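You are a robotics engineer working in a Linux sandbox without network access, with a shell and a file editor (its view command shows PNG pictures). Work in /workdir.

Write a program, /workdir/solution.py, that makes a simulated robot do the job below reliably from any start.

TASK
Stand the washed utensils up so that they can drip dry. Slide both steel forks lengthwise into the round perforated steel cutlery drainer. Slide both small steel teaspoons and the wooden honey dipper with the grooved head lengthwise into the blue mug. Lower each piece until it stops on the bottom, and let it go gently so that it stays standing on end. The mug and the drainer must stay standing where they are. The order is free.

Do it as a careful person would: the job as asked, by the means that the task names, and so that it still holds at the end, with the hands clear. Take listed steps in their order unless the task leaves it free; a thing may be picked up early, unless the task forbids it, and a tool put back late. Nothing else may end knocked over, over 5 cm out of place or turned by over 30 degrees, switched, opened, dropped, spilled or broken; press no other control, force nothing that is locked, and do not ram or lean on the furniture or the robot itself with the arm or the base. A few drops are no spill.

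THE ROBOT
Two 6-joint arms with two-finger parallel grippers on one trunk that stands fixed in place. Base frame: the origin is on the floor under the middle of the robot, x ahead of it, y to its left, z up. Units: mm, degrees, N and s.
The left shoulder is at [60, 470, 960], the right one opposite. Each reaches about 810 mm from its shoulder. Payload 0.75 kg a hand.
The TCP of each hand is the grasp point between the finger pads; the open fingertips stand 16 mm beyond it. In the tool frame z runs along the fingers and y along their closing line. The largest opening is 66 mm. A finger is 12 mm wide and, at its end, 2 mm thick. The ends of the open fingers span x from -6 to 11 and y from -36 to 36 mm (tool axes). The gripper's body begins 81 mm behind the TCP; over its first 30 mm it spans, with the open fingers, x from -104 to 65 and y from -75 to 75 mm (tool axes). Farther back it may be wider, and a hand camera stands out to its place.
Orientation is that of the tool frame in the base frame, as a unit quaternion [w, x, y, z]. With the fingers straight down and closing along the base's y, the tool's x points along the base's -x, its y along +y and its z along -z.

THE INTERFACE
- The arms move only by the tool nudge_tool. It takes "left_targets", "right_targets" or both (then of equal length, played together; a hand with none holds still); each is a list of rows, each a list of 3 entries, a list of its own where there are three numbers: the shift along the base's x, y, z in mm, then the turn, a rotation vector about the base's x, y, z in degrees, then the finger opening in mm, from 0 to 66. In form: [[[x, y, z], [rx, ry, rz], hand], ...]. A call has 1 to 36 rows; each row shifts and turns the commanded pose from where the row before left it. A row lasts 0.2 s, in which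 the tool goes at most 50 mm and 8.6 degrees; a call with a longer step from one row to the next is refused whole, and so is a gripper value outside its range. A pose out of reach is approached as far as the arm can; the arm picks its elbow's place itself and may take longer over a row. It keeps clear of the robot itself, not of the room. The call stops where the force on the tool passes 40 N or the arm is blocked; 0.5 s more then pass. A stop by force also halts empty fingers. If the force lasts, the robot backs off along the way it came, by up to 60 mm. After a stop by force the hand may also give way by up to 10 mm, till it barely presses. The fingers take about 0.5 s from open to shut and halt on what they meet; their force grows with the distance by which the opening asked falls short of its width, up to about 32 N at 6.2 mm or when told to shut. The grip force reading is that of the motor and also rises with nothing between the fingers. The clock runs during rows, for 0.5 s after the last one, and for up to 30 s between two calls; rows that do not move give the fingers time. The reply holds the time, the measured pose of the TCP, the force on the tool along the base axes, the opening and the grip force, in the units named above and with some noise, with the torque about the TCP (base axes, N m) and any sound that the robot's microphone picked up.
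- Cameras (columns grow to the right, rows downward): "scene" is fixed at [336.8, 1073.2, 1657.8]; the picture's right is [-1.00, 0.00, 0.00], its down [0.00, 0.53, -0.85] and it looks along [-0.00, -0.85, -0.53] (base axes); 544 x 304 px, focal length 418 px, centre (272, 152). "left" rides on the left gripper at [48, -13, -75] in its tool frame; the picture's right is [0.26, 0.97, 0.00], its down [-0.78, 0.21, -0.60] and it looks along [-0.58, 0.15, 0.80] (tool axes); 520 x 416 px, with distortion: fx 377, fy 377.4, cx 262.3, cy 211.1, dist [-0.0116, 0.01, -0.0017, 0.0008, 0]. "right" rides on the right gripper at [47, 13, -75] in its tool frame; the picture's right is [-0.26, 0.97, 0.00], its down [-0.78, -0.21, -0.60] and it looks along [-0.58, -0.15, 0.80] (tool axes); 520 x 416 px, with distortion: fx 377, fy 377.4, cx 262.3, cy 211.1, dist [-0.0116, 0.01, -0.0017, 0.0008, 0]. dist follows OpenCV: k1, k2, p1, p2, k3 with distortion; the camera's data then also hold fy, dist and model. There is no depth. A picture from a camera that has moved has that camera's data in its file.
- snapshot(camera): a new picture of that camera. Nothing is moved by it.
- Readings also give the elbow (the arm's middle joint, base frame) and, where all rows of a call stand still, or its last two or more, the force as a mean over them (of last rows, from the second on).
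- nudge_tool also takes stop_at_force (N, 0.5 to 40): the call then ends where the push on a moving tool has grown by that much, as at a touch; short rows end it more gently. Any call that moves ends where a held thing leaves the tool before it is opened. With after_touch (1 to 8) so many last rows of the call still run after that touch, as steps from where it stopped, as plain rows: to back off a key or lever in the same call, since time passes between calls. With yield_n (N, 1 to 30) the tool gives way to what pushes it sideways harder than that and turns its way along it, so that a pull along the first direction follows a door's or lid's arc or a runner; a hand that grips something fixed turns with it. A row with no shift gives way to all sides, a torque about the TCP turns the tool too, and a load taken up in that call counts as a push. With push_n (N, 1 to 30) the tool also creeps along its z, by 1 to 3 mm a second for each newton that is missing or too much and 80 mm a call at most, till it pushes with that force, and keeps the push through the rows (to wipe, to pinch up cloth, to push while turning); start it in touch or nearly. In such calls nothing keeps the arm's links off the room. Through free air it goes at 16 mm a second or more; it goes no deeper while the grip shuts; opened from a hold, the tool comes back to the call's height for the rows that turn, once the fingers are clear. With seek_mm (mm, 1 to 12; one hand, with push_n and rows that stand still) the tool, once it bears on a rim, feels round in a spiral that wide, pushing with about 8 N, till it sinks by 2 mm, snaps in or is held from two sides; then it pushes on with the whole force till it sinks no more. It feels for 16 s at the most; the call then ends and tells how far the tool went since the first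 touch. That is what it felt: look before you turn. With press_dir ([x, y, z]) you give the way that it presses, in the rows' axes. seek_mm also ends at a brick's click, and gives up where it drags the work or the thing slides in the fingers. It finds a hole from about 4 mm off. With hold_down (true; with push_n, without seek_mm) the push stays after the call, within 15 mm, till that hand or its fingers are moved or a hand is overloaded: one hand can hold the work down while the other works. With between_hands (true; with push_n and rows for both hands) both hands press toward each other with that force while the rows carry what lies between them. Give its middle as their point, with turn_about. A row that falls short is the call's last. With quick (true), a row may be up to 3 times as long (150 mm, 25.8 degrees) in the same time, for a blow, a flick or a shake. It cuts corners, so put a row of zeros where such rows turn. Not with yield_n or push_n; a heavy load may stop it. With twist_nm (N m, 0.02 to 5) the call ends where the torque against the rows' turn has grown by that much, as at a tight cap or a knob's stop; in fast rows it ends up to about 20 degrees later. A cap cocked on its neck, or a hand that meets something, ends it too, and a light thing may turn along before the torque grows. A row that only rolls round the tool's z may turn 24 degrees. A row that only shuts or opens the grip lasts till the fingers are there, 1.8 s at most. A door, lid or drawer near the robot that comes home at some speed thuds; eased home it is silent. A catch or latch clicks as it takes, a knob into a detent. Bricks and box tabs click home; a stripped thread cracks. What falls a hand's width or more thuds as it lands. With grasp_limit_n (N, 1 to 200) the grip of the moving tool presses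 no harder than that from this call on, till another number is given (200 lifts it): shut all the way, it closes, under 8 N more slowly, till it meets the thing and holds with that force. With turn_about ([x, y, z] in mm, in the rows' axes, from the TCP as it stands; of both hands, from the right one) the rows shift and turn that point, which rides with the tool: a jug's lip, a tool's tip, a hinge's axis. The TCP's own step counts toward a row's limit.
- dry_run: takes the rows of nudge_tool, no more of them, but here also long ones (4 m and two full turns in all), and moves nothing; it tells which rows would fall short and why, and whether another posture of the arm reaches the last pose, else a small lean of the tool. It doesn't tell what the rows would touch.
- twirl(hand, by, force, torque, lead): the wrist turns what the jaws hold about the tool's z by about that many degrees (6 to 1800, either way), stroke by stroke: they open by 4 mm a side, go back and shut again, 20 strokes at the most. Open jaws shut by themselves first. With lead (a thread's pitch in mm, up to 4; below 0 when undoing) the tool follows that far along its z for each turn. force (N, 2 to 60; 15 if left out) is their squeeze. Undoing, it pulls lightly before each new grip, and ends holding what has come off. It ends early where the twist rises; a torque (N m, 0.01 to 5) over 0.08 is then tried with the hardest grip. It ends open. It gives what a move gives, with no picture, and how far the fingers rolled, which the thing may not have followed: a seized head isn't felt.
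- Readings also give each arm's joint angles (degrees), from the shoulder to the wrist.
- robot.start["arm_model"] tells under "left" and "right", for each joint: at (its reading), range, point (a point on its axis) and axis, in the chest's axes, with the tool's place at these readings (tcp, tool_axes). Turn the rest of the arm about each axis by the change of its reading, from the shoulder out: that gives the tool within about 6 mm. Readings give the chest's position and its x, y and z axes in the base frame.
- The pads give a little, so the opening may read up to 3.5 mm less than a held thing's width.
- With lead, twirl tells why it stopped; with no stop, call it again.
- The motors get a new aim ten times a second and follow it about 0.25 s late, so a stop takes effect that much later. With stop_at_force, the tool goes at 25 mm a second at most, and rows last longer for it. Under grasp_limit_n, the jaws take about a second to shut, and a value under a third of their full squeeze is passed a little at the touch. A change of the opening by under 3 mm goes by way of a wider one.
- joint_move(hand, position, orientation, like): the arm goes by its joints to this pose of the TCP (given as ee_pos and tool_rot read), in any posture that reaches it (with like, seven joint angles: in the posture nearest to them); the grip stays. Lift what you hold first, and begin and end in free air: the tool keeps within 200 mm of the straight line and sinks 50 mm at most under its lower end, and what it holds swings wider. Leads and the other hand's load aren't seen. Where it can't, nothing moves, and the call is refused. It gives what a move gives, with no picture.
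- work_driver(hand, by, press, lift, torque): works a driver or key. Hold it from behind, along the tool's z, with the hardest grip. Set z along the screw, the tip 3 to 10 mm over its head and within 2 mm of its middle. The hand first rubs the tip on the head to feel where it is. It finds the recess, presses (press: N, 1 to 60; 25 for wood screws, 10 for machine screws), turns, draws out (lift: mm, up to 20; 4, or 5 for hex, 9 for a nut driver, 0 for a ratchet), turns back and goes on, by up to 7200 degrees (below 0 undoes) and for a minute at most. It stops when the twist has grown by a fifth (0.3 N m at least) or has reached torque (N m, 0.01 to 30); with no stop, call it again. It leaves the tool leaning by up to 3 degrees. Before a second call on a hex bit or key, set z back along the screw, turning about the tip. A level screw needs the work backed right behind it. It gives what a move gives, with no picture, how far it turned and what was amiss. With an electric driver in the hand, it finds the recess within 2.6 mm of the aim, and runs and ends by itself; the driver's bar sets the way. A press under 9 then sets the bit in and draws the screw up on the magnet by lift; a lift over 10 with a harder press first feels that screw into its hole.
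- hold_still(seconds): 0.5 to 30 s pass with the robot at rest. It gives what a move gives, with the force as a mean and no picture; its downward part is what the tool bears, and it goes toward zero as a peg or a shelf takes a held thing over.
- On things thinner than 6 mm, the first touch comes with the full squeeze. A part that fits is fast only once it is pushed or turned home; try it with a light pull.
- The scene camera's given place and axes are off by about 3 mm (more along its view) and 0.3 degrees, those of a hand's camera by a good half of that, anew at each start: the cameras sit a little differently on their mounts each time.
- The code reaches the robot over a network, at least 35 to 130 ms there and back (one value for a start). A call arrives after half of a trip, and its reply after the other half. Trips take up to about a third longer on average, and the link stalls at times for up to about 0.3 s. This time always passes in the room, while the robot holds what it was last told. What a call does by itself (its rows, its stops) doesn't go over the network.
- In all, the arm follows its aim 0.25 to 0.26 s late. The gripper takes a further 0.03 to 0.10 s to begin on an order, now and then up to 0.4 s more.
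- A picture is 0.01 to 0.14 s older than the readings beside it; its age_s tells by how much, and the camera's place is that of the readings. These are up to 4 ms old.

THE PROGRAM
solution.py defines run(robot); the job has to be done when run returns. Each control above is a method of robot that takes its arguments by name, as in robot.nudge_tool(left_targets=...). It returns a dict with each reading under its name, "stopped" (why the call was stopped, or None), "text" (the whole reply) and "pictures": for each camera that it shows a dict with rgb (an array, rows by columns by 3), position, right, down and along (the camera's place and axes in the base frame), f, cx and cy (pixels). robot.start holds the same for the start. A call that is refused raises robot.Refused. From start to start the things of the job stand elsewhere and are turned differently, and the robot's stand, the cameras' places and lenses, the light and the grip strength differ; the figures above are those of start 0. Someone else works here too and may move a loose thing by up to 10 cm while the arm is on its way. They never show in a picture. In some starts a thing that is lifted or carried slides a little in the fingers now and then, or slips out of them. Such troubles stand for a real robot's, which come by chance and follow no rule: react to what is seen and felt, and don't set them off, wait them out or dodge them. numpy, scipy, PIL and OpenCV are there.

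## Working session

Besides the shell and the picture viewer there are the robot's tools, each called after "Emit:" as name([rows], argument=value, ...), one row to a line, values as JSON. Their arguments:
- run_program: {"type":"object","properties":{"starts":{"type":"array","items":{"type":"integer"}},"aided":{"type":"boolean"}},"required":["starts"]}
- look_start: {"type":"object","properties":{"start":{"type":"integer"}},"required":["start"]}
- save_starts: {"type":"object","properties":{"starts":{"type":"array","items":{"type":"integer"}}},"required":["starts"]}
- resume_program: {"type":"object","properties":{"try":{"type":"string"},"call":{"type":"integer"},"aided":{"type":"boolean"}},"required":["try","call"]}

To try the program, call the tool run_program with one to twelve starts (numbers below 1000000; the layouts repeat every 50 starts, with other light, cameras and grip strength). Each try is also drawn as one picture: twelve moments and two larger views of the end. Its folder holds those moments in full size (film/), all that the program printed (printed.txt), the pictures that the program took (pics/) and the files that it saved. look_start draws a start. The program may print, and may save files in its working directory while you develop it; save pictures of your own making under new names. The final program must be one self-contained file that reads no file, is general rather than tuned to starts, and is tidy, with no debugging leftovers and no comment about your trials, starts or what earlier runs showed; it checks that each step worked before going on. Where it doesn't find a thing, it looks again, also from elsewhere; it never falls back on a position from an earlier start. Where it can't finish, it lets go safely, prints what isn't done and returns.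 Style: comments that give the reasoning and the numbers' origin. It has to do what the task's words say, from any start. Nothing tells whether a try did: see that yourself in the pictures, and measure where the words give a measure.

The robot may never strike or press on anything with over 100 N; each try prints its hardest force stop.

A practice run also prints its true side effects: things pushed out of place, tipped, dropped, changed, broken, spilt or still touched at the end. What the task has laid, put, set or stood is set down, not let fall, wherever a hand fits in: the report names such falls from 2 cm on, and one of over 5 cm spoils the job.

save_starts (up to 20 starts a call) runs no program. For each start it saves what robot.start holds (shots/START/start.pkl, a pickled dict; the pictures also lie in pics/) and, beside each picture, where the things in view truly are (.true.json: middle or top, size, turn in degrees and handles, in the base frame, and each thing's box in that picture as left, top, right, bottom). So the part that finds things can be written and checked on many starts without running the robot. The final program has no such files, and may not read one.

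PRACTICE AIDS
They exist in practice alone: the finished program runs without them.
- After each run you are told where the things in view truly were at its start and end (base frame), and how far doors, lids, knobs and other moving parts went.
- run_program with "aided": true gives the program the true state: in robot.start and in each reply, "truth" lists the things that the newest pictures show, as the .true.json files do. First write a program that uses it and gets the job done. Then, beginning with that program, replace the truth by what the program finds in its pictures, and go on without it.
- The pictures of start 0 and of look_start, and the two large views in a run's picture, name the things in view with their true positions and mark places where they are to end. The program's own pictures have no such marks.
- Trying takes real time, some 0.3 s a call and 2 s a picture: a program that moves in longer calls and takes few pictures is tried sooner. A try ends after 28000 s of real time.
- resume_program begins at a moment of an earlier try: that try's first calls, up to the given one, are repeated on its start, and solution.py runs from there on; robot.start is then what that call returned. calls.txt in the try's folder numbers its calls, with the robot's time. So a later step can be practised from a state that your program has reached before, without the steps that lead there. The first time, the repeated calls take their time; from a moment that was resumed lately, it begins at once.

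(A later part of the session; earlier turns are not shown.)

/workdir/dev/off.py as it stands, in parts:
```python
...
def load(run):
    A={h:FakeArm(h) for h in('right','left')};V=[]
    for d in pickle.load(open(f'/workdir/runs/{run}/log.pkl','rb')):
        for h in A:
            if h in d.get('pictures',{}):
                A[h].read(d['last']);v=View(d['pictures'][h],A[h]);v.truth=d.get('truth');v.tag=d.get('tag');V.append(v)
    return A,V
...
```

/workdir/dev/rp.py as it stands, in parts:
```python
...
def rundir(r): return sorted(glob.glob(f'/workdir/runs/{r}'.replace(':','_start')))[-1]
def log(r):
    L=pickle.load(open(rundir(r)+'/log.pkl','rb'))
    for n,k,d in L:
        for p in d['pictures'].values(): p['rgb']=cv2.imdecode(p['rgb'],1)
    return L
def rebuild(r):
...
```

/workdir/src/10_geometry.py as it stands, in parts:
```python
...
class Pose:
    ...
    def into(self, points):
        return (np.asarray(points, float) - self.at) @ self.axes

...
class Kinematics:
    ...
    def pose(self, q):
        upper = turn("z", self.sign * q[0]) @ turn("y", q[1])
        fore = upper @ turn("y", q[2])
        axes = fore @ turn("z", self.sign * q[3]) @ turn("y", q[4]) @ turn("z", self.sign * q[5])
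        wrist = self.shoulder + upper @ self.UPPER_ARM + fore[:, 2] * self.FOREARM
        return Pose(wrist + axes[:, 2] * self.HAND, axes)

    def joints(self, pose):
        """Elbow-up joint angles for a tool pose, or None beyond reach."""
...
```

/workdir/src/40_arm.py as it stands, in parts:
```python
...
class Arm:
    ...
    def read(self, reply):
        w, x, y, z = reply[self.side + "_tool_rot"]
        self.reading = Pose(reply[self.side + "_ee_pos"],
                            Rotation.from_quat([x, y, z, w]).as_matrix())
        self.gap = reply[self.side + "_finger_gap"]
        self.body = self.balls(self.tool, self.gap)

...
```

Emit:
run_program(starts=[6,5,7,10], aided=true)

```text
start 6: the program ran to its end; ended at 610 s after 362 calls; force stops 0; side effects: none; picture: runs/015_start6/film.png
truly, at the start (base frame, mm): fork middle [289.0, -336.0, 911.0], turned -83.0 degrees; fork middle [355.0, -330.0, 911.0], turned -90.0 degrees; teaspoon middle [279.0, 157.0, 907.0], turned 88.0 degrees; small spoon middle [359.0, 184.0, 902.0], turned 0.0 degrees; honey dipper middle [419.0, -278.0, 909.0], turned 0.0 degrees; black plate middle [469.0, -29.0, 1168.0], turned -80.0 degrees; mug middle [347.0, -127.0, 947.0], turned 83.0 degrees; drinking glass middle [505.0, -103.0, 1034.0], turned -89.0 degrees; drinking glass middle [541.0, 63.0, 1034.0], turned -10.0 degrees; cutlery drainer middle [560.0, -229.0, 967.0], turned -72.0 degrees; deep bowl middle [570.0, -12.0, 1158.0], turned -77.0 degrees; dish cloth middle [567.0, -364.0, 910.0], its own corners [[466.0, -320.0, 903.0], [474.0, -417.0, 912.0], [664.0, -380.0, 919.0], [662.0, -334.0, 903.0]], 39% lying open; drinking glass middle [573.0, -91.0, 1034.0],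 turned -69.0 degrees; bamboo dish rack middle [601.0, -6.0, 1021.0], turned -80.0 degrees; nylon fork middle [650.0, -214.0, 998.0], turned -21.0 degrees; flowered plate middle [617.0, -3.0, 1183.0], turned -77.0 degrees
truly, at the end (base frame, mm): fork middle [545.0, -270.0, 1000.0], turned 72.0 degrees; fork middle [569.0, -222.0, 983.0], turned -170.0 degrees; teaspoon middle [355.0, -151.0, 967.0], turned 107.0 degrees; mug top [345.0, -144.0, 907.0], turned 85.0 degrees; small spoon middle [367.0, -156.0, 972.0], turned 79.0 degrees; honey dipper middle [326.0, -127.0, 981.0], turned -4.0 degrees; mug middle [347.0, -126.0, 947.0], turned 85.0 degrees; drinking glass middle [505.0, -103.0, 1034.0], turned -89.0 degrees; black plate middle [469.0, -29.0, 1168.0], turned -80.0 degrees; drinking glass middle [573.0, -91.0, 1034.0], turned -69.0 degrees; deep bowl middle [570.0, -12.0, 1158.0], turned -77.0 degrees; cutlery drainer middle [560.0, -229.0, 967.0], turned -73.0 degrees; bamboo dish rack middle [601.0, -6.0, 1021.0], turned -80.0 degrees; drinking glass middle [642.0, -78.0, 1034.0], turned -51.0 degrees; flowered plate middle [617.0, -3.0, 1183.0], turned -77.0 degrees; nylon fork middle [650.0, -214.0, 998.0], turned -21.0 degrees

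start 5: the program ran to its end; ended at 513 s after 337 calls; force stops 0; side effects: none; picture: runs/015_start5/film.png
truly, at the start (base frame, mm): fork middle [351.0, -206.0, 911.0], turned 87.0 degrees; fork middle [405.0, -230.0, 911.0], turned -90.0 degrees; teaspoon middle [337.0, 238.0, 907.0], turned 93.0 degrees; small spoon middle [409.0, 284.0, 902.0], turned 0.0 degrees; honey dipper middle [469.0, -178.0, 909.0], turned 0.0 degrees; mug middle [372.0, -16.0, 947.0], turned -2.0 degrees; black plate middle [519.0, 71.0, 1168.0], turned -80.0 degrees; drinking glass middle [555.0, -3.0, 1034.0], turned -89.0 degrees; cutlery drainer middle [569.0, -144.0, 967.0], turned 170.0 degrees; drinking glass middle [591.0, 163.0, 1034.0], turned -10.0 degrees; deep bowl middle [620.0, 88.0, 1158.0], turned -77.0 degrees; drinking glass middle [623.0, 9.0, 1034.0], turned -69.0 degrees; dish cloth middle [617.0, -264.0, 910.0], its own corners [[516.0, -220.0, 903.0], [524.0, -318.0, 912.0], [714.0, -280.0, 919.0], [712.0, -234.0, 903.0]], 39% lying open; bamboo dish rack middle [651.0, 94.0, 1021.0], turned -80.0 degrees; drinking glass middle [692.0, 21.0, 1034.0], turned -51.0 degrees; utensil pot middle [709.0, -88.0, 963.0], turned -90.0 degrees
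truly, at the end (base frame, mm): fork middle [578.0, -147.0, 983.0], turned 170.0 degrees; cutlery drainer top [570.0, -146.0, 903.0], turned 152.0 degrees; fork middle [556.0, -192.0, 1001.0], turned 71.0 degrees; teaspoon middle [345.0, -41.0, 974.0], turned 66.0 degrees; mug top [354.0, -15.0, 907.0], turned -2.0 degrees; small spoon middle [379.0, -30.0, 974.0], turned 55.0 degrees; honey dipper middle [332.0, 3.0, 984.0], turned -52.0 degrees; mug middle [372.0, -16.0, 947.0], turned -2.0 degrees; drinking glass middle [555.0, -3.0, 1034.0], turned -89.0 degrees; black plate middle [519.0, 71.0, 1168.0], turned -80.0 degrees; cutlery drainer middle [569.0, -146.0, 967.0], turned 170.0 degrees; deep bowl middle [620.0, 88.0, 1158.0], turned -77.0 degrees; bamboo dish rack middle [651.0, 94.0, 1021.0], turned -80.0 degrees; dish cloth middle [617.0, -264.0, 910.0], its own corners [[516.0, -220.0, 903.0], [524.0, -318.0, 912.0], [714.0, -280.0, 919.0], [712.0, -234.0, 903.0]], 39% lying open
truly, parts that move: tap spout turns from -15 (shut) to 50 (open) degrees: 0 at the start, 0 to 0 on the way, 0 at the end

start 7: the program ran to its end; ended at 547 s after 332 calls; force stops 0; side effects: none; picture: runs/015_start7/film.png
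truly, at the start (base frame, mm): fork middle [345.0, -280.0, 911.0], turned -90.0 degrees; cutlery drainer top [610.0, -178.0, 903.0], turned -90.0 degrees; fork middle [399.0, -295.0, 911.0], turned -89.0 degrees; teaspoon middle [335.0, 223.0, 907.0], turned 78.0 degrees; small spoon middle [409.0, 234.0, 902.0], turned 0.0 degrees; honey dipper middle [469.0, -228.0, 909.0], turned 0.0 degrees; mug middle [376.0, -88.0, 947.0], turned -128.0 degrees; black plate middle [519.0, 21.0, 1168.0], turned -80.0 degrees; drinking glass middle [555.0, -53.0, 1034.0], turned -89.0 degrees; cutlery drainer middle [610.0, -179.0, 967.0], turned -72.0 degrees; drinking glass middle [591.0, 113.0, 1034.0], turned -10.0 degrees; dish cloth middle [617.0, -314.0, 910.0], its own corners [[516.0, -270.0, 903.0], [524.0, -367.0, 912.0], [714.0, -330.0, 919.0], [712.0, -284.0, 903.0]], 39% lying open; deep bowl middle [620.0, 38.0, 1158.0], turned -77.0 degrees; drinking glass middle [623.0, -41.0, 1034.0], turned -69.0 degrees; nylon fork middle [700.0, -164.0, 998.0], turned -21.0 degrees; bamboo dish rack middle [651.0, 44.0, 1021.0], turned -80.0 degrees
truly, at the end (base frame, mm): fork middle [595.0, -224.0, 1001.0], turned 71.0 degrees; fork middle [562.0, -183.0, 1001.0], turned 11.0 degrees; teaspoon middle [392.0, -101.0, 974.0], turned 111.0 degrees; mug top [387.0, -73.0, 907.0], turned -128.0 degrees; small spoon middle [410.0, -75.0, 969.0], turned 80.0 degrees; honey dipper middle [367.0, -53.0, 984.0], turned -63.0 degrees; drinking glass middle [555.0, -53.0, 1034.0], turned -89.0 degrees; mug middle [376.0, -88.0, 947.0], turned -128.0 degrees; black plate middle [519.0, 21.0, 1168.0], turned -80.0 degrees; drinking glass middle [623.0, -41.0, 1034.0], turned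 -69.0 degrees; cutlery drainer middle [610.0, -179.0, 967.0], turned -72.0 degrees; deep bowl middle [620.0, 38.0, 1158.0], turned -77.0 degrees; bamboo dish rack middle [651.0, 44.0, 1021.0], turned -80.0 degrees; drinking glass middle [692.0, -28.0, 1034.0], turned -51.0 degrees; nylon fork middle [700.0, -164.0, 998.0], turned -21.0 degrees; flowered plate middle [667.0, 47.0, 1183.0], turned -77.0 degrees

start 10: the program ran to its end; ended at 526 s after 318 calls; force stops 0; side effects: none; picture: runs/015_start10/film.png
truly, at the start (base frame, mm): fork middle [286.0, -327.0, 911.0], turned -78.0 degrees; fork middle [355.0, -330.0, 911.0], turned -90.0 degrees; teaspoon middle [263.0, 141.0, 907.0], turned -91.0 degrees; small spoon middle [359.0, 184.0, 902.0], turned 0.0 degrees; honey dipper middle [419.0, -278.0, 909.0], turned 0.0 degrees; mug middle [305.0, -137.0, 947.0], turned 20.0 degrees; cutlery drainer middle [560.0, -229.0, 967.0], turned -72.0 degrees; dish cloth middle [567.0, -364.0, 910.0], its own corners [[466.0, -320.0, 903.0], [474.0, -418.0, 912.0], [664.0, -380.0, 919.0], [662.0, -334.0, 903.0]], 39% lying open; drinking glass middle [505.0, -103.0, 1034.0], turned -89.0 degrees; nylon fork middle [649.0, -214.0, 998.0], turned -21.0 degrees; black plate middle [469.0, -29.0, 1168.0], turned -80.0 degrees; utensil pot middle [659.0, -188.0, 963.0], turned -90.0 degrees; deep nylon spoon middle [687.0, -198.0, 1021.0], turned -61.0 degrees; sponge middle [705.0, -314.0, 962.0]; drinking glass middle [642.0, -79.0, 1034.0], turned -51.0 degrees; deep bowl middle [570.0, -12.0, 1158.0], turned -77.0 degrees
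truly, at the end (base frame, mm): fork middle [570.0, -221.0, 983.0], turned -108.0 degrees; fork middle [518.0, -231.0, 999.0], turned -1.0 degrees; teaspoon middle [307.0, -126.0, 974.0], turned -139.0 degrees; mug top [288.0, -143.0, 907.0], turned 20.0 degrees; small spoon middle [280.0, -169.0, 973.0], turned -12.0 degrees; honey dipper middle [270.0, -121.0, 984.0], turned -76.0 degrees; mug middle [305.0, -137.0, 947.0], turned 20.0 degrees; black plate middle [469.0, -29.0, 1168.0], turned -80.0 degrees; drinking glass middle [505.0, -103.0, 1034.0], turned -89.0 degrees; deep bowl middle [570.0, -12.0, 1158.0], turned -77.0 degrees; cutlery drainer middle [560.0, -229.0, 967.0], turned -72.0 degrees; bamboo dish rack middle [601.0, -6.0, 1021.0], turned -80.0 degrees; flowered plate middle [617.0, -3.0, 1183.0], turned -77.0 degrees; drinking glass middle [642.0, -79.0, 1034.0], turned -51.0 degrees; nylon fork middle [649.0, -214.0, 998.0], turned -21.0 degrees; utensil pot middle [659.0, -188.0, 963.0], turned -90.0 degrees
```

```bash
cd /workdir; grep -v down runs/015_start5/notes.txt | cut -c1-220 | head -40; python3 dev/ev.py 015 all | cut -c1-160
```

```text
[39] calibration 0.48 [ 1.6 -0.5 -0.5 -2.6 -0.7 -3.7 -0.4  0.1 -1.1  0.2  0.1  0.1] [ 0.2 -0.   0.  -2.6 -0.1  0.2 -0.7  0.7  2.5  0.  -0.1 -0.1]
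[39] rim mug [ 356.1   -9.5 1001.6] [0.52, 0.21, 0.19]
[39] rim drainer [ 568.6 -141.4 1043.2] [0.53, 0.2, 0.19]
[45] looked right [array([-61.8,   6.4, 205.7]), array([-31.4, -45.2, 227.5]), array([  -2.3, -102.7,  209.9])]
[45] rim drainer [ 568.6 -139.8 1040.5] [0.59, 0.14, 0.13]
[45] inspected drainer 3 []
[45] ===== fork right [ 353.7 -200.6  911.2] 0.51
[45] grasp fork 20 0 0 89.75 0.0
[47] refit 0.37 [-0.   1.7  0. ]
[49] refit 0.33 [-0.  -1.2  0. ]
[56] sink [11.3  8.5  5.6  3.6  2.3  2.2  2.2] [ 0.6 -1.5  2.2]
[58] gap 10.8
[59] raising 45 -54 0 50.7 37.92
[61] stance -12 180 0 9 [-29.7   6.3   0. ] 21.58 518.97 15.39 39.39
[66] looked left [array([-250.3,  293.5,  215.5]), array([-254.7,  239.8,  107.4])]
[80] sink [10.5  8.7  6.8  5.5  5.3  5.1] [-0.7  0.2  5.1]
[92] looked right [array([-28.6, -34.1, 222.8]), array([-54.2, -79.3, 219.2]), array([-95.8,   6.5, 214.9])]
[92] rim drainer [ 570.1 -140.1 1041.6] [0.59, 0.15, 0.15]
[92] inspected drainer 3 [array([-41.6,   8.7, -29.8])]
[92] ===== fork right [ 407.5 -227.6  913.5] 0.43
[92] grasp fork 20 0 0 27.61 0.0
[95] refit 0.45 [ 0.1 -0.2  0. ]
[97] refit 0.44 [0. 0. 0.]
[104] sink [11.1  8.1  5.8  4.1  1.8  1.7  1.6] [-0.6  0.9  1.6]
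[106] gap 10.8
[107] raising 62 18 0 30.89 36.12
[109] stance 72 180 0 9 [ -9.4 -28.8   0. ] 21.58 11.14 30.71 43.23
[114] looked left [array([-247.1,  291.8,  214.7]), array([-213.2,  168.6,  238.4])]
[130] sink [12.6  9.5  7.5  5.6  2.4  1.7  1.5  1.3] [-0.6 -1.9  1.3]
[142] looked right [array([-52.4, -34.9, 219.3]), array([-55.5,  23.6, 199.3]), array([  3.3, -66.6, 218. ])]
[142] rim drainer [ 568.7 -141.  1041.1] [0.51, 0.11, 0.1]
[142] inspected drainer 3 [array([-41.6,   8.7, -29.8]), array([-13.4, -41.8, -36.6])]
[149] looked left [array([-12.2,   3.3, 178.3]), array([ 14.7,  48.5, 176.8]), array([-49.4,  46.5, 172.1])]
[149] rim mug [ 358.4   -8.8 1001.1] [0.56, 0.1, 0.1]
[149] inspected mug 3 []
[149] ===== teaspoon left [336.8 242.8 906.7] 0.55
[149] grasp teaspoon 14 0 0 35.0 0.0
[151] refit 0.37 [2.  3.9 0. ]
[153] refit 0.37 [1. 0. 0.]
[159] sink [10.   8.3  5.5  3.5  2.4  2.3] [-0.6 -0.3  2.3]
015_start10
   85 137.5 MOVED fork 247 [ 564. -220.  983.] -103.0 59 hands [95, 339]
   113 192.6 in hand fork [-78.9   1.6  -0.9] -> [-67.6  -6.8   8.1] gap 10.6
   114 200.3 in hand fork [-67.6  -6.8   8.1] -> [-78.9   6.2  15.7] gap 10.6
   131 229.4 MOVED fork 4 [ 568. -221.  983.] -107.0 59 hands [133, 403]
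   139 236.2 MOVED fork 50 [ 518. -231.  999.] -1.0 111 hands [87, 360]
   198 333.5 MOVED small spoon 368 [ 280. -169.  972.] -17.0 160 hands [243, 41]
   249 405.4 MOVED teaspoon 278 [ 307. -125.  974.] -138.0 81 hands [251, 54]
   309 509.0 in hand honey dipper [-59.7   6.7   5.9] -> [-55.9   5.7   7.2] gap 10.7
   310 510.4 MOVED honey dipper 229 [ 270. -121.  984.] -76.0 165 hands [71, 222]
015_start5
   83 130.3 MOVED fork 205 [ 578. -146.  983.] 170.0 58 hands [112, 348]
   133 204.6 MOVED fork 54 [ 556. -192. 1001.] 71.0 103 hands [84, 380]
   175 265.6 in hand teaspoon [-54.7   6.6  23.4] -> [-54.6   6.3  21.3] gap 8.2
   191 282.0 MOVED teaspoon 286 [347. -40. 973.] 77.0 73 hands [272, 62]
   217 334.6 in hand small spoon [-31.4  -3.2  21.9] -> [-38.9  10.7  19.1] gap 8.5
   243 363.3 MOVED small spoon 324 [379. -30. 974.] 56.0 164 hands [259, 42]
   272 415.8 MOVED honey dipper 27 [ 470. -177.  936.] -1.0 86 hands [19, 606]
   273 417.8 MOVED honey dipper 61 [ 412. -193.  944.] -1.0 87 hands [20, 603]
   274 419.3 MOVED honey dipper 22 [ 410. -192.  922.] -1.0 87 hands [20, 611]
   276 421.3 MOVED honey dipper 5 [ 410. -192.  917.] -1.0 87 hands [20, 613]
   278 423.2 MOVED honey dipper 6 [ 409. -192.  911.] -1.0 87 hands [21, 616]
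   304 459.3 in hand honey dipper [-68.5  -0.6   5.5] -> [-54.8  -4.3  13.2] gap 6.8
   305 467.1 in hand honey dipper [-54.8  -4.3  13.2] -> [-71.1   2.5   8.2] gap 6.8
   328 494.9 in hand honey dipper [-70.5   2.3   3.1] -> [-68.1   2.2   4.9] gap 10.8
   329 496.3 MOVED honey dipper 215 [332.   3. 984.] -52.0 166 hands [57, 233]
015_start6
   85 141.3 MOVED fork 218 [ 545. -270. 1000.] 71.0 109 hands [78, 328]
   135 238.3 MOVED fork 56 [ 569. -222.  983.] -170.0 59 hands [104, 418]
   202 362.7 MOVED small spoon 346 [ 368. -155.  971.] 57.0 156 hands [266, 35]
   254 446.6 in hand teaspoon [-53.4  -2.9   5.8] -> [-53.   -1.9   3.6] gap 8.4
   255 447.6 in hand teaspoon [-53.   -1.9   3.6] -> [-52.8  -2.6   1.7] gap 8.4
   256 448.6 in hand teaspoon [-52.8  -2.6   1.7] -> [-51.4  -2.4  -1.5] gap 8.4
   258 450.6 in hand teaspoon [-52.1  -2.5  -1.7] -> [-50.4  -2.9  -3.8] gap 8.4
   260 452.1 MOVED teaspoon 325 [ 342. -156.  965.] 114.0 58 hands [264, 47]
   261 453.4 MOVED small spoon 9 [ 362. -162.  972.] 55.0 156 hands [260, 41]
   261 453.4 MOVED mug 4 [ 345. -129.  950.] 84.0 3 hands [292, 74]
   262 455.4 MOVED teaspoon 6 [ 347. -153.  965.] 123.0 59 hands [267, 74]
   262 455.4 MOVED small spoon 4 [ 365. -158.  970.] 56.0 156 hands [264, 79]
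   291 503.8 MOVED honey dipper 29 [ 417. -279.  938.] 1.0 87 hands [11, 688]
   292 505.4 MOVED honey dipper 43 [ 398. -317.  943.] 0.0 87 hands [10, 718]
   293 507.0 MOVED honey dipper 22 [ 397. -320.  921.] 1.0 88 hands [10, 729]
   295 509.0 MOVED honey dipper 5 [ 397. -320.  916.] 1.0 88 hands [11, 731]
   297 511.0 MOVED honey dipper 5 [ 397. -320.  911.] 1.0 88 hands [11, 732]
   335 566.0 MOVED teaspoon 6 [ 353. -153.  966.] 118.0 62 hands [107, 273]
   343 574.0 MOVED teaspoon 4 [ 350. -151.  968.] 111.0 77 hands [86, 268]
   345 576.0 MOVED small spoon 4 [ 363. -156.  973.] 56.0 158 hands [86, 273]
   352 582.4 MOVED teaspoon 4 [ 355. -150.  968.] 107.0 92 hands [72, 270]
   352 582.4 in hand honey dipper [-42.9  -4.2  -1.2] -> [-29.6   2.6  -2.7] gap 11.1
   353 583.8 MOVED honey dipper 182 [ 326. -127.  981.] -4.0 156 hands [42, 237]
015_start7
   86 136.1 MOVED fork 227 [ 595. -224. 1001.] 71.0 104 hands [77, 267]
   138 235.4 MOVED fork 53 [ 562. -183. 1001.] 11.0 104 hands [72, 391]
   201 338.6 MOVED teaspoon 337 [ 392. -102.  974.] 112.0 77 hands [231, 48]
   258 423.9 MOVED small spoon 316 [409. -75. 968.] 75.0 153 hands [273, 45]
   323 529.9 in hand honey dipper [-45.9  -2.3   7.2] -> [-45.2  -1.7  10.9] gap 10.7
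   324 531.2 MOVED honey dipper 216 [367. -53. 984.] -63.0 165 hands [41, 226]
```

View /workdir/runs/015_start5/film.png

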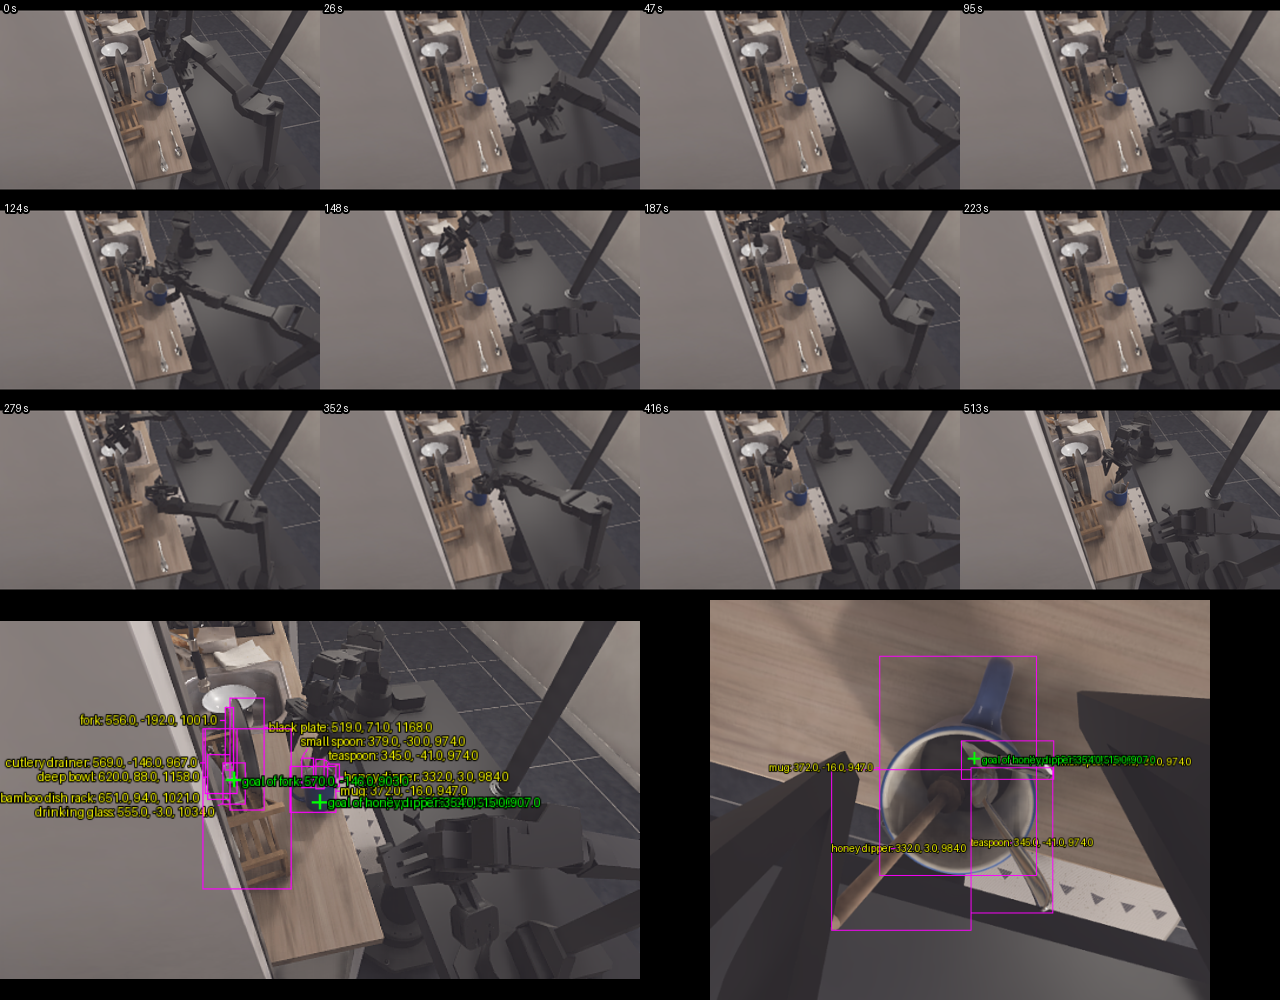

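```bash
cd /workdir; cat > dev/q3.py <<'E'
"per-call pose + truth of named things: q3.py RUN from to name"
from rp import *
r=sys.argv[1];L=pickle.load(open(rundir(r)+'/log.pkl','rb'));A,V=rebuild(r);a=A['right'];T=None
for i in range(1,int(sys.argv[3])):
    n,k,d=L[i]
    if n!='snapshot':
        for b in A.values(): b.read(d)
        a=A['left' if 'left_targets' in k else 'right']
    if i<int(sys.argv[2]): continue
    h=min(A.values(),key=lambda b:b.gap);T=h.model.pose(h.model.joints(h.reading)+h.errors[:6])
    U=[t for t in d.get('truth') or [] if 'centre' in t and t['name'] in sys.argv[4:] and np.linalg.norm(T.at-t['centre'])<130]
    print(i,n[:4],k.get('camera',a.side)[0],T.at,'z',(T.axes[:,2]*100).round(),'gap',h.gap,*[(t['name'][:5],[int(x) for x in t['centre']],int(t['yaw']),t['tilt'],T.into(t['centre']).round().tolist()) for t in U],d.get('stopped') or '')
E
python3 dev/q3.py 015:5 56 87 fork; python3 dev/q3.py 015:10 76 88 fork
```

```text
56 nudg r [ 350.5 -279.1  922. ] z [   1.    0. -100.] gap 28.8 ('fork', [351, -206, 911], 87, 0, [-73.0, 3.0, 11.0]) ('fork', [405, -230, 911], -90, 0, [-51.0, -52.0, 11.0]) 
57 nudg r [ 350.1 -279.1  922. ] z [   1.    0. -100.] gap 29.2 ('fork', [351, -206, 911], 87, 0, [-73.0, 2.0, 11.0]) ('fork', [405, -230, 911], -90, 0, [-51.0, -53.0, 11.0]) 
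58 nudg r [ 350.9 -279.3  921.8] z [   1.    0. -100.] gap 10.8 ('fork', [351, -206, 911], 87, 0, [-73.0, 3.0, 11.0]) ('fork', [405, -230, 911], -90, 0, [-51.0, -52.0, 11.0]) 
59 snap r [ 350.9 -279.3  921.8] z [   1.    0. -100.] gap 10.8 ('fork', [351, -206, 911], 87, 0, [-73.0, 3.0, 11.0]) ('fork', [405, -230, 911], -90, 0, [-51.0, -52.0, 11.0]) 
60 nudg r [ 355.6 -226.  1078.7] z [ 79. -44. -42.] gap 10.8 ('fork', [357, -177, 1016], 92, 63, [-79.0, 6.0, 6.0]) 
61 snap r [ 355.6 -226.  1078.7] z [ 79. -44. -42.] gap 10.8 ('fork', [357, -177, 1016], 92, 63, [-79.0, 6.0, 6.0]) 
62 nudg r [ 504.3 -121.3 1244.6] z [ 96. -18.  22.] gap 10.8 ('fork', [525, -128, 1161], -18, 100, [-86.0, 3.0, 2.0]) 
63 nudg l [ 504.6 -120.9 1245. ] z [ 96. -18.  22.] gap 10.8 ('fork', [526, -127, 1162], -18, 100, [-86.0, 2.0, 3.0]) 
64 snap l [ 504.6 -120.9 1245. ] z [ 96. -18.  22.] gap 10.8 ('fork', [526, -127, 1162], -18, 100, [-86.0, 2.0, 3.0]) 
65 nudg l [ 505.1 -120.8 1245.1] z [ 96. -18.  22.] gap 10.8 ('fork', [526, -127, 1162], -18, 100, [-86.0, 2.0, 3.0]) 
66 snap l [ 505.1 -120.8 1245.1] z [ 96. -18.  22.] gap 10.8 ('fork', [526, -127, 1162], -18, 100, [-86.0, 2.0, 3.0]) 
67 snap r [ 505.1 -120.8 1245.1] z [ 96. -18.  22.] gap 10.8 ('fork', [526, -127, 1162], -18, 100, [-86.0, 2.0, 3.0]) 
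68 nudg r [ 502.  -125.  1235.1] z [ 95. -20.  25.] gap 10.8 ('fork', [525, -133, 1152], -20, 102, [-86.0, 3.0, 2.0]) 
69 nudg r [ 499.9 -125.2 1225.3] z [ 95. -20.  25.] gap 10.8 ('fork', [522, -133, 1142], -21, 102, [-87.0, 3.0, 2.0]) 
70 nudg r [ 499.8 -125.8 1219.3] z [ 95. -21.  25.] gap 10.8 ('fork', [522, -134, 1136], -19, 102, [-86.0, 3.0, 2.0]) 
71 nudg r [ 500.2 -125.6 1207.7] z [ 95. -21.  24.] gap 10.8 ('fork', [522, -133, 1125], -17, 101, [-86.0, 3.0, 2.0]) 
72 nudg r [ 501.2 -126.6 1191.6] z [ 95. -20.  25.] gap 10.8 ('fork', [523, -135, 1109], -19, 102, [-86.0, 4.0, 2.0]) 
73 nudg r [ 499.1 -127.5 1124. ] z [ 95. -20.  25.] gap 10.8 ('fork', [520, -137, 1041], -21, 102, [-86.0, 5.0, 1.0]) 
74 nudg r [ 499.4 -125.6 1104.3] z [ 95. -20.  25.] gap 10.8 ('fork', [521, -135, 1022], -19, 102, [-85.0, 5.0, 2.0]) 
75 nudg r [ 500.2 -124.9 1089.7] z [ 95. -20.  25.] gap 10.8 ('fork', [521, -135, 1007], -21, 102, [-86.0, 5.0, 1.0]) 
76 nudg r [ 500.2 -124.5 1087.8] z [ 95. -20.  25.] gap 10.8 ('fork', [521, -135, 1005], -22, 102, [-86.0, 5.0, 1.0]) 
77 nudg r [ 500.3 -124.5 1085.9] z [ 95. -20.  24.] gap 10.8 ('fork', [521, -135, 1003], -22, 102, [-86.0, 5.0, 2.0]) 
78 nudg r [ 500.3 -125.  1084.6] z [ 95. -20.  24.] gap 10.8 ('fork', [521, -135, 1002], -20, 102, [-86.0, 5.0, 2.0]) 
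79 nudg r [ 500.  -125.4 1084.5] z [ 95. -21.  25.] gap 10.8 ('fork', [521, -136, 1002], -20, 102, [-86.0, 6.0, 2.0]) 
80 nudg r [ 499.8 -125.1 1084.2] z [ 95. -20.  25.] gap 10.8 ('fork', [521, -135, 1002], -20, 102, [-85.0, 5.0, 1.0]) 
81 nudg r [ 499.8 -125.1 1084.2] z [ 95. -20.  25.] gap 10.8 ('fork', [521, -135, 1002], -20, 102, [-85.0, 5.0, 1.0]) 
82 snap r [ 499.8 -125.1 1084.2] z [ 95. -20.  25.] gap 10.8 ('fork', [521, -135, 1002], -20, 102, [-85.0, 5.0, 1.0]) 
83 nudg r [ 499.8 -125.1 1084. ] z [ 95. -20.  25.] gap 14.8 ('fork', [578, -146, 983], 170, 58, [-118.0, 4.0, 53.0]) 
84 nudg r [ 499.8 -125.  1083.6] z [ 95. -20.  25.] gap 23.8 ('fork', [578, -146, 983], 170, 58, [-118.0, 4.0, 53.0]) 
85 nudg r [ 463.1 -116.2 1088.8] z [ 95. -21.  25.] gap 23.8 
86 nudg l [ 462.3 -116.7 1089.5] z [ 95. -21.  25.] gap 23.8 
76 nudg r [ 548.5 -292.1 1084.7] z [18. 95. 25.] gap 10.6 ('fork', [554, -277, 1012], 86, 103, [-74.0, 4.0, -3.0]) 
77 nudg r [ 548.7 -292.2 1081.9] z [18. 95. 25.] gap 10.6 ('fork', [554, -277, 1009], 86, 103, [-75.0, 4.0, -3.0]) 
78 nudg r [ 548.9 -292.1 1080. ] z [18. 95. 25.] gap 10.6 ('fork', [554, -277, 1007], 86, 103, [-75.0, 4.0, -3.0]) 
79 nudg r [ 548.6 -292.1 1077. ] z [18. 95. 25.] gap 10.6 ('fork', [554, -277, 1004], 86, 103, [-75.0, 4.0, -3.0]) 
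80 nudg r [ 548.1 -292.4 1075.3] z [18. 95. 25.] gap 10.6 ('fork', [554, -277, 1002], 85, 103, [-75.0, 4.0, -2.0]) 
81 nudg r [ 548.1 -292.5 1074.3] z [18. 95. 25.] gap 10.6 ('fork', [554, -277, 1001], 85, 104, [-75.0, 4.0, -3.0]) 
82 nudg r [ 548.  -292.6 1074.1] z [18. 95. 25.] gap 10.6 ('fork', [554, -277, 1001], 85, 104, [-75.0, 4.0, -3.0]) 
83 nudg r [ 547.8 -292.8 1074.1] z [18. 95. 26.] gap 10.6 ('fork', [554, -277, 1001], 85, 104, [-75.0, 4.0, -3.0]) 
84 snap r [ 547.8 -292.8 1074.1] z [18. 95. 26.] gap 10.6 ('fork', [553, -277, 1001], 85, 104, [-75.0, 3.0, -3.0]) 
85 nudg r [ 547.2 -292.2 1073.1] z [18. 95. 25.] gap 14.5 ('fork', [564, -220, 983], -103, 59, [-106.0, 6.0, 49.0]) 
86 nudg r [ 547.3 -292.3 1072.9] z [18. 95. 25.] gap 24.5 ('fork', [564, -220, 983], -103, 59, [-106.0, 6.0, 49.0]) 
87 nudg r [ 542.1 -330.5 1077.6] z [17. 95. 25.] gap 24.5 
```

```bash
cd /workdir; grep -v -e down -e looked runs/015_start6/notes.txt | cut -c1-200 | sed -n 24,70p; python3 dev/q3.py 015:6 226 264 teaspoon | cut -c1-150
```

```text
[110] stance 12 180 -8 9 [-30.7   0.8   0. ] 19.1 6.89 12.58 21.96
[132] sink [12.7 11.   7.7  5.9  3.3  3.1  2.8] [-1.4  0.6  2.8]
[146] rim drainer [ 565.2 -226.6 1028.2] [0.55, 0.14, 0.17]
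[146] inspected drainer 3 [array([-14. , -39.4, -36.5]), array([-43.3,  -1.5, -36. ])]
[153] rim mug [ 345.9 -143.2  999.8] [0.52, 0.15, 0.15]
[153] inspected mug 3 []
[153] ===== teaspoon left [363.2 187.4 902.7] 0.54
[153] grasp teaspoon 26 0 0 15.25 1.26
[155] refit 0.39 [-2.4 -0.5  0. ]
[157] refit 0.42 [0.5 4.7 0. ]
[165] sink [10.9  9.   6.7  2.9  1.7 -0.7 -1.2 -1.2] [ 1.2  1.  -1.2]
[167] gap 8.6
[168] raising 62 -18 0 28.71 25.35
[170] stance -36 0 0 19 [ 1.5 -1.1  0. ] 16.82 462.55 10.5 13.07
[199] sink [ 13.4  10.    7.8   4.3   2.1  -1.1  -3.1  -5.3  -9.2 -10.  -12.9 -13.8 -13.9 -14.3] [ -0.1   2.2 -14.3]
[211] rim mug [ 345.9 -144.8  998.1] [0.46, 0.12, 0.11]
[211] inspected mug 3 [array([ 20.4, -12.6, -39.4])]
[211] ===== teaspoon left [283.9 161.1 910.2] 0.5
[211] grasp teaspoon 14 0 0 49.48 0.0
[214] refit 0.35 [-2.2 -0.3  0. ]
[216] refit 0.34 [ 0.2 -0.8  0. ]
[225] sink [10.4  7.1  5.4  3.3  0.2 -1.6 -3.4 -3.4 -3.5] [ 0.1 -0.2 -3.5]
[227] gap 8.4
[228] raising 62 18 0 50.23 31.93
[230] stance -48 330 -8 23 [-5.6  4.4  0. ] 14.72 6.73 15.85 14.62
[258] sink, no touch [ 10.9   8.4   6.4   3.3   0.   -1.1  -3.3  -5.3  -8.   -9.8 -11.7 -15.  -15.4 -18.7]
[269] rim mug [ 346.2 -143.8  997.9] [0.45, 0.0, 0.1]
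[269] inspected mug 3 [array([ 20.4, -12.6, -39.4]), array([ -0.2, -18.7, -45.9])]
[277] rim mug [ 349.4 -143.1  998.1] [0.45, 0.09, 0.11]
[277] inspected mug 3 [array([ 20.4, -12.6, -39.4]), array([ -0.2, -18.7, -45.9])]
[277] ===== honey dipper right [ 424.1 -276.6  906. ] 0.51
[277] grasp honey dipper none
[277] grasp honey dipper 79.0 0 0 15.25 0.06
[279] refit 0.33 [-1.1  0.2  0. ]
[281] refit 0.35 [-0.2 -4.6  0. ]
[288] sink [10.4  7.7  6.3  2.3  1.   0.9  0.7] [ 0.6 -1.3  0.7]
[290] gap 7.0
[290] spot [-18.1 -41.2   0. ] 1.12
[299] sink [10.9  8.8  6.5  3.3  1.  -0.  -0.1] [-0.9 -1.3 -0.1]
[302] grasp honey dipper 22 0 0 26.43 0.0
[304] refit 0.41 [-2.   0.3 -0.2]
[306] refit 0.4 [ 0. -5.  0.]
[313] sink [11.1  8.9  6.   4.2  1.2  0.4  0.3] [ 1.5 -2.8  0.3]
[315] gap 6.8
[316] raising 62 18 0 32.93 44.25
[318] stance 72 60 0 12 [-9.6 10.6  0. ] 4.36 3.87 18.39 22.97
[350] sink, no touch [ 21.9  21.    8.    6.    3.6   0.3  -1.6  -4.   -6.2  -9.3 -11.9 -14.4 -16.  -16.1 -16.3 -16.5 -16.7 -17. ]
226 nudg l [279.9 104.  914.8] z [   1.   -1. -100.] gap 29.4 ('teasp', [279, 157, 907], 88, 0, [-53.0, 3.0, 8.0]) 
227 nudg l [281.3 104.4 914.7] z [   1.   -0. -100.] gap 8.4 ('teasp', [281, 157, 907], 87, 1, [-53.0, 3.0, 7.0]) 
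228 snap l [281.3 104.4 914.7] z [   1.   -0. -100.] gap 8.4 ('teasp', [281, 157, 907], 87, 1, [-53.0, 3.0, 7.0]) 
229 nudg l [ 287.2  175.7 1063.9] z [-34. -83. -44.] gap 8.4 ('teasp', [285, 193, 1018], 88, 63, [-49.0, -0.0, 6.0]) 
230 snap l [ 287.2  175.7 1063.9] z [-34. -83. -44.] gap 8.4 ('teasp', [285, 193, 1018], 88, 63, [-49.0, -0.0, 6.0]) 
231 nudg l [ 291.   152.1 1155.7] z [ 22. -41. -88.] gap 8.4 ('teasp', [284, 100, 1173], -97, 29, [-55.0, -3.0, 5.0]) 
232 nudg l [ 342.1 -185.2 1144. ] z [ 66. -69. -31.] gap 8.4 ('teasp', [344, -168, 1092], 99, 70, [-54.0, -1.0, 6.0]) 
233 nudg r [ 341.7 -185.7 1144.6] z [ 66. -69. -31.] gap 8.4 ('teasp', [344, -168, 1093], 99, 70, [-54.0, -1.0, 6.0]) 
234 snap r [ 341.7 -185.7 1144.6] z [ 66. -69. -31.] gap 8.4 ('teasp', [344, -168, 1093], 99, 70, [-54.0, -1.0, 6.0]) 
235 nudg r [ 341.7 -185.9 1144.7] z [ 65. -69. -31.] gap 8.4 ('teasp', [344, -169, 1093], 99, 70, [-54.0, -1.0, 6.0]) 
236 snap r [ 341.7 -185.9 1144.7] z [ 65. -69. -31.] gap 8.4 ('teasp', [344, -169, 1093], 99, 70, [-54.0, -1.0, 6.0]) 
237 snap l [ 341.7 -185.9 1144.7] z [ 65. -69. -31.] gap 8.4 ('teasp', [344, -169, 1093], 99, 70, [-54.0, -1.0, 6.0]) 
238 nudg l [ 343.6 -181.  1135. ] z [ 66. -69. -30.] gap 8.4 ('teasp', [346, -165, 1083], 101, 71, [-54.0, -2.0, 6.0]) 
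239 nudg l [ 341.8 -179.2 1133.7] z [ 66. -70. -29.] gap 8.4 ('teasp', [345, -163, 1082], 99, 71, [-54.0, -2.0, 6.0]) 
240 nudg l [ 342.3 -178.8 1124. ] z [ 66. -69. -30.] gap 8.4 ('teasp', [344, -163, 1072], 100, 71, [-54.0, -1.0, 6.0]) 
241 nudg l [ 341.5 -178.3 1113.7] z [ 66. -70. -29.] gap 8.4 ('teasp', [344, -163, 1062], 100, 71, [-54.0, -2.0, 6.0]) 
242 nudg l [ 339.6 -178.6 1098.5] z [ 66. -69. -29.] gap 8.4 ('teasp', [343, -163, 1047], 100, 71, [-53.0, -2.0, 6.0]) 
243 nudg l [ 343.3 -176.6 1079.3] z [ 66. -70. -29.] gap 8.4 ('teasp', [347, -161, 1027], 100, 72, [-54.0, -3.0, 7.0]) 
244 nudg l [ 340.2 -178.4 1060.2] z [ 66. -69. -28.] gap 8.4 ('teasp', [344, -163, 1008], 100, 72, [-54.0, -3.0, 6.0]) 
245 nudg l [ 342.2 -178.8 1041.1] z [ 65. -70. -29.] gap 8.4 ('teasp', [346, -163, 989], 100, 71, [-54.0, -3.0, 7.0]) 
246 nudg l [ 342.3 -178.5 1038.6] z [ 66. -70. -29.] gap 8.4 ('teasp', [346, -163, 987], 100, 71, [-53.0, -3.0, 7.0]) 
247 nudg l [ 342.7 -178.7 1036.5] z [ 66. -70. -29.] gap 8.4 ('teasp', [346, -163, 985], 100, 71, [-54.0, -2.0, 6.0]) 
248 nudg l [ 342.6 -178.8 1033.4] z [ 66. -70. -29.] gap 8.4 ('teasp', [346, -163, 982], 100, 71, [-53.0, -3.0, 6.0]) 
249 nudg l [ 342.6 -178.3 1030.2] z [ 66. -70. -29.] gap 8.4 ('teasp', [346, -162, 979], 100, 71, [-53.0, -3.0, 6.0]) 
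250 nudg l [ 342.5 -178.3 1029.1] z [ 66. -70. -29.] gap 8.4 ('teasp', [346, -163, 978], 100, 71, [-53.0, -2.0, 7.0]) 
251 nudg l [ 342.5 -178.4 1026.9] z [ 66. -70. -29.] gap 8.4 ('teasp', [346, -163, 975], 100, 71, [-54.0, -2.0, 7.0]) 
252 nudg l [ 342.6 -178.5 1024.8] z [ 66. -70. -29.] gap 8.4 ('teasp', [346, -162, 973], 101, 71, [-54.0, -3.0, 6.0]) 
253 nudg l [ 342.7 -178.3 1022.2] z [ 66. -69. -29.] gap 8.4 ('teasp', [346, -162, 971], 101, 71, [-53.0, -3.0, 6.0]) 
254 nudg l [ 342.6 -178.1 1020.4] z [ 66. -70. -29.] gap 8.4 ('teasp', [344, -161, 970], 104, 68, [-53.0, -2.0, 4.0]) 
255 nudg l [ 342.4 -177.8 1018.4] z [ 66. -70. -29.] gap 8.4 ('teasp', [343, -159, 969], 107, 66, [-53.0, -3.0, 2.0]) 
256 nudg l [ 342.6 -177.6 1015.1] z [ 66. -70. -29.] gap 8.4 ('teasp', [341, -157, 968], 109, 63, [-51.0, -2.0, -1.0]) 
257 nudg l [ 342.7 -178.  1014.7] z [ 66. -70. -29.] gap 8.4 ('teasp', [341, -157, 967], 109, 63, [-52.0, -2.0, -2.0]) 
258 nudg l [ 342.7 -178.1 1011.5] z [ 65. -70. -29.] gap 8.4 ('teasp', [340, -156, 966], 111, 60, [-50.0, -3.0, -4.0]) 
259 snap l [ 342.7 -178.1 1011.5] z [ 65. -70. -29.] gap 8.4 ('teasp', [340, -156, 966], 111, 60, [-50.0, -3.0, -4.0]) 
260 nudg l [ 343.  -177.7 1006.7] z [ 66. -69. -30.] gap 12.4 ('teasp', [342, -156, 965], 114, 58, [-47.0, -4.0, -3.0]) 
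261 nudg l [ 343.2 -177.6 1007. ] z [ 66. -69. -30.] gap 24.0 ('teasp', [342, -158, 966], 113, 56, [-45.0, -3.0, -2.0]) 
262 nudg l [ 315.3 -152.1 1031.9] z [ 66. -69. -31.] gap 24.3 ('teasp', [347, -153, 965], 123, 59, [-60.0, -10.0, 42.0]) 
263 nudg r [ 315.  -151.7 1032.2] z [ 66. -69. -31.] gap 24.3 ('teasp', [347, -153, 965], 123, 59, [-60.0, -10.0, 42.0]) 
```

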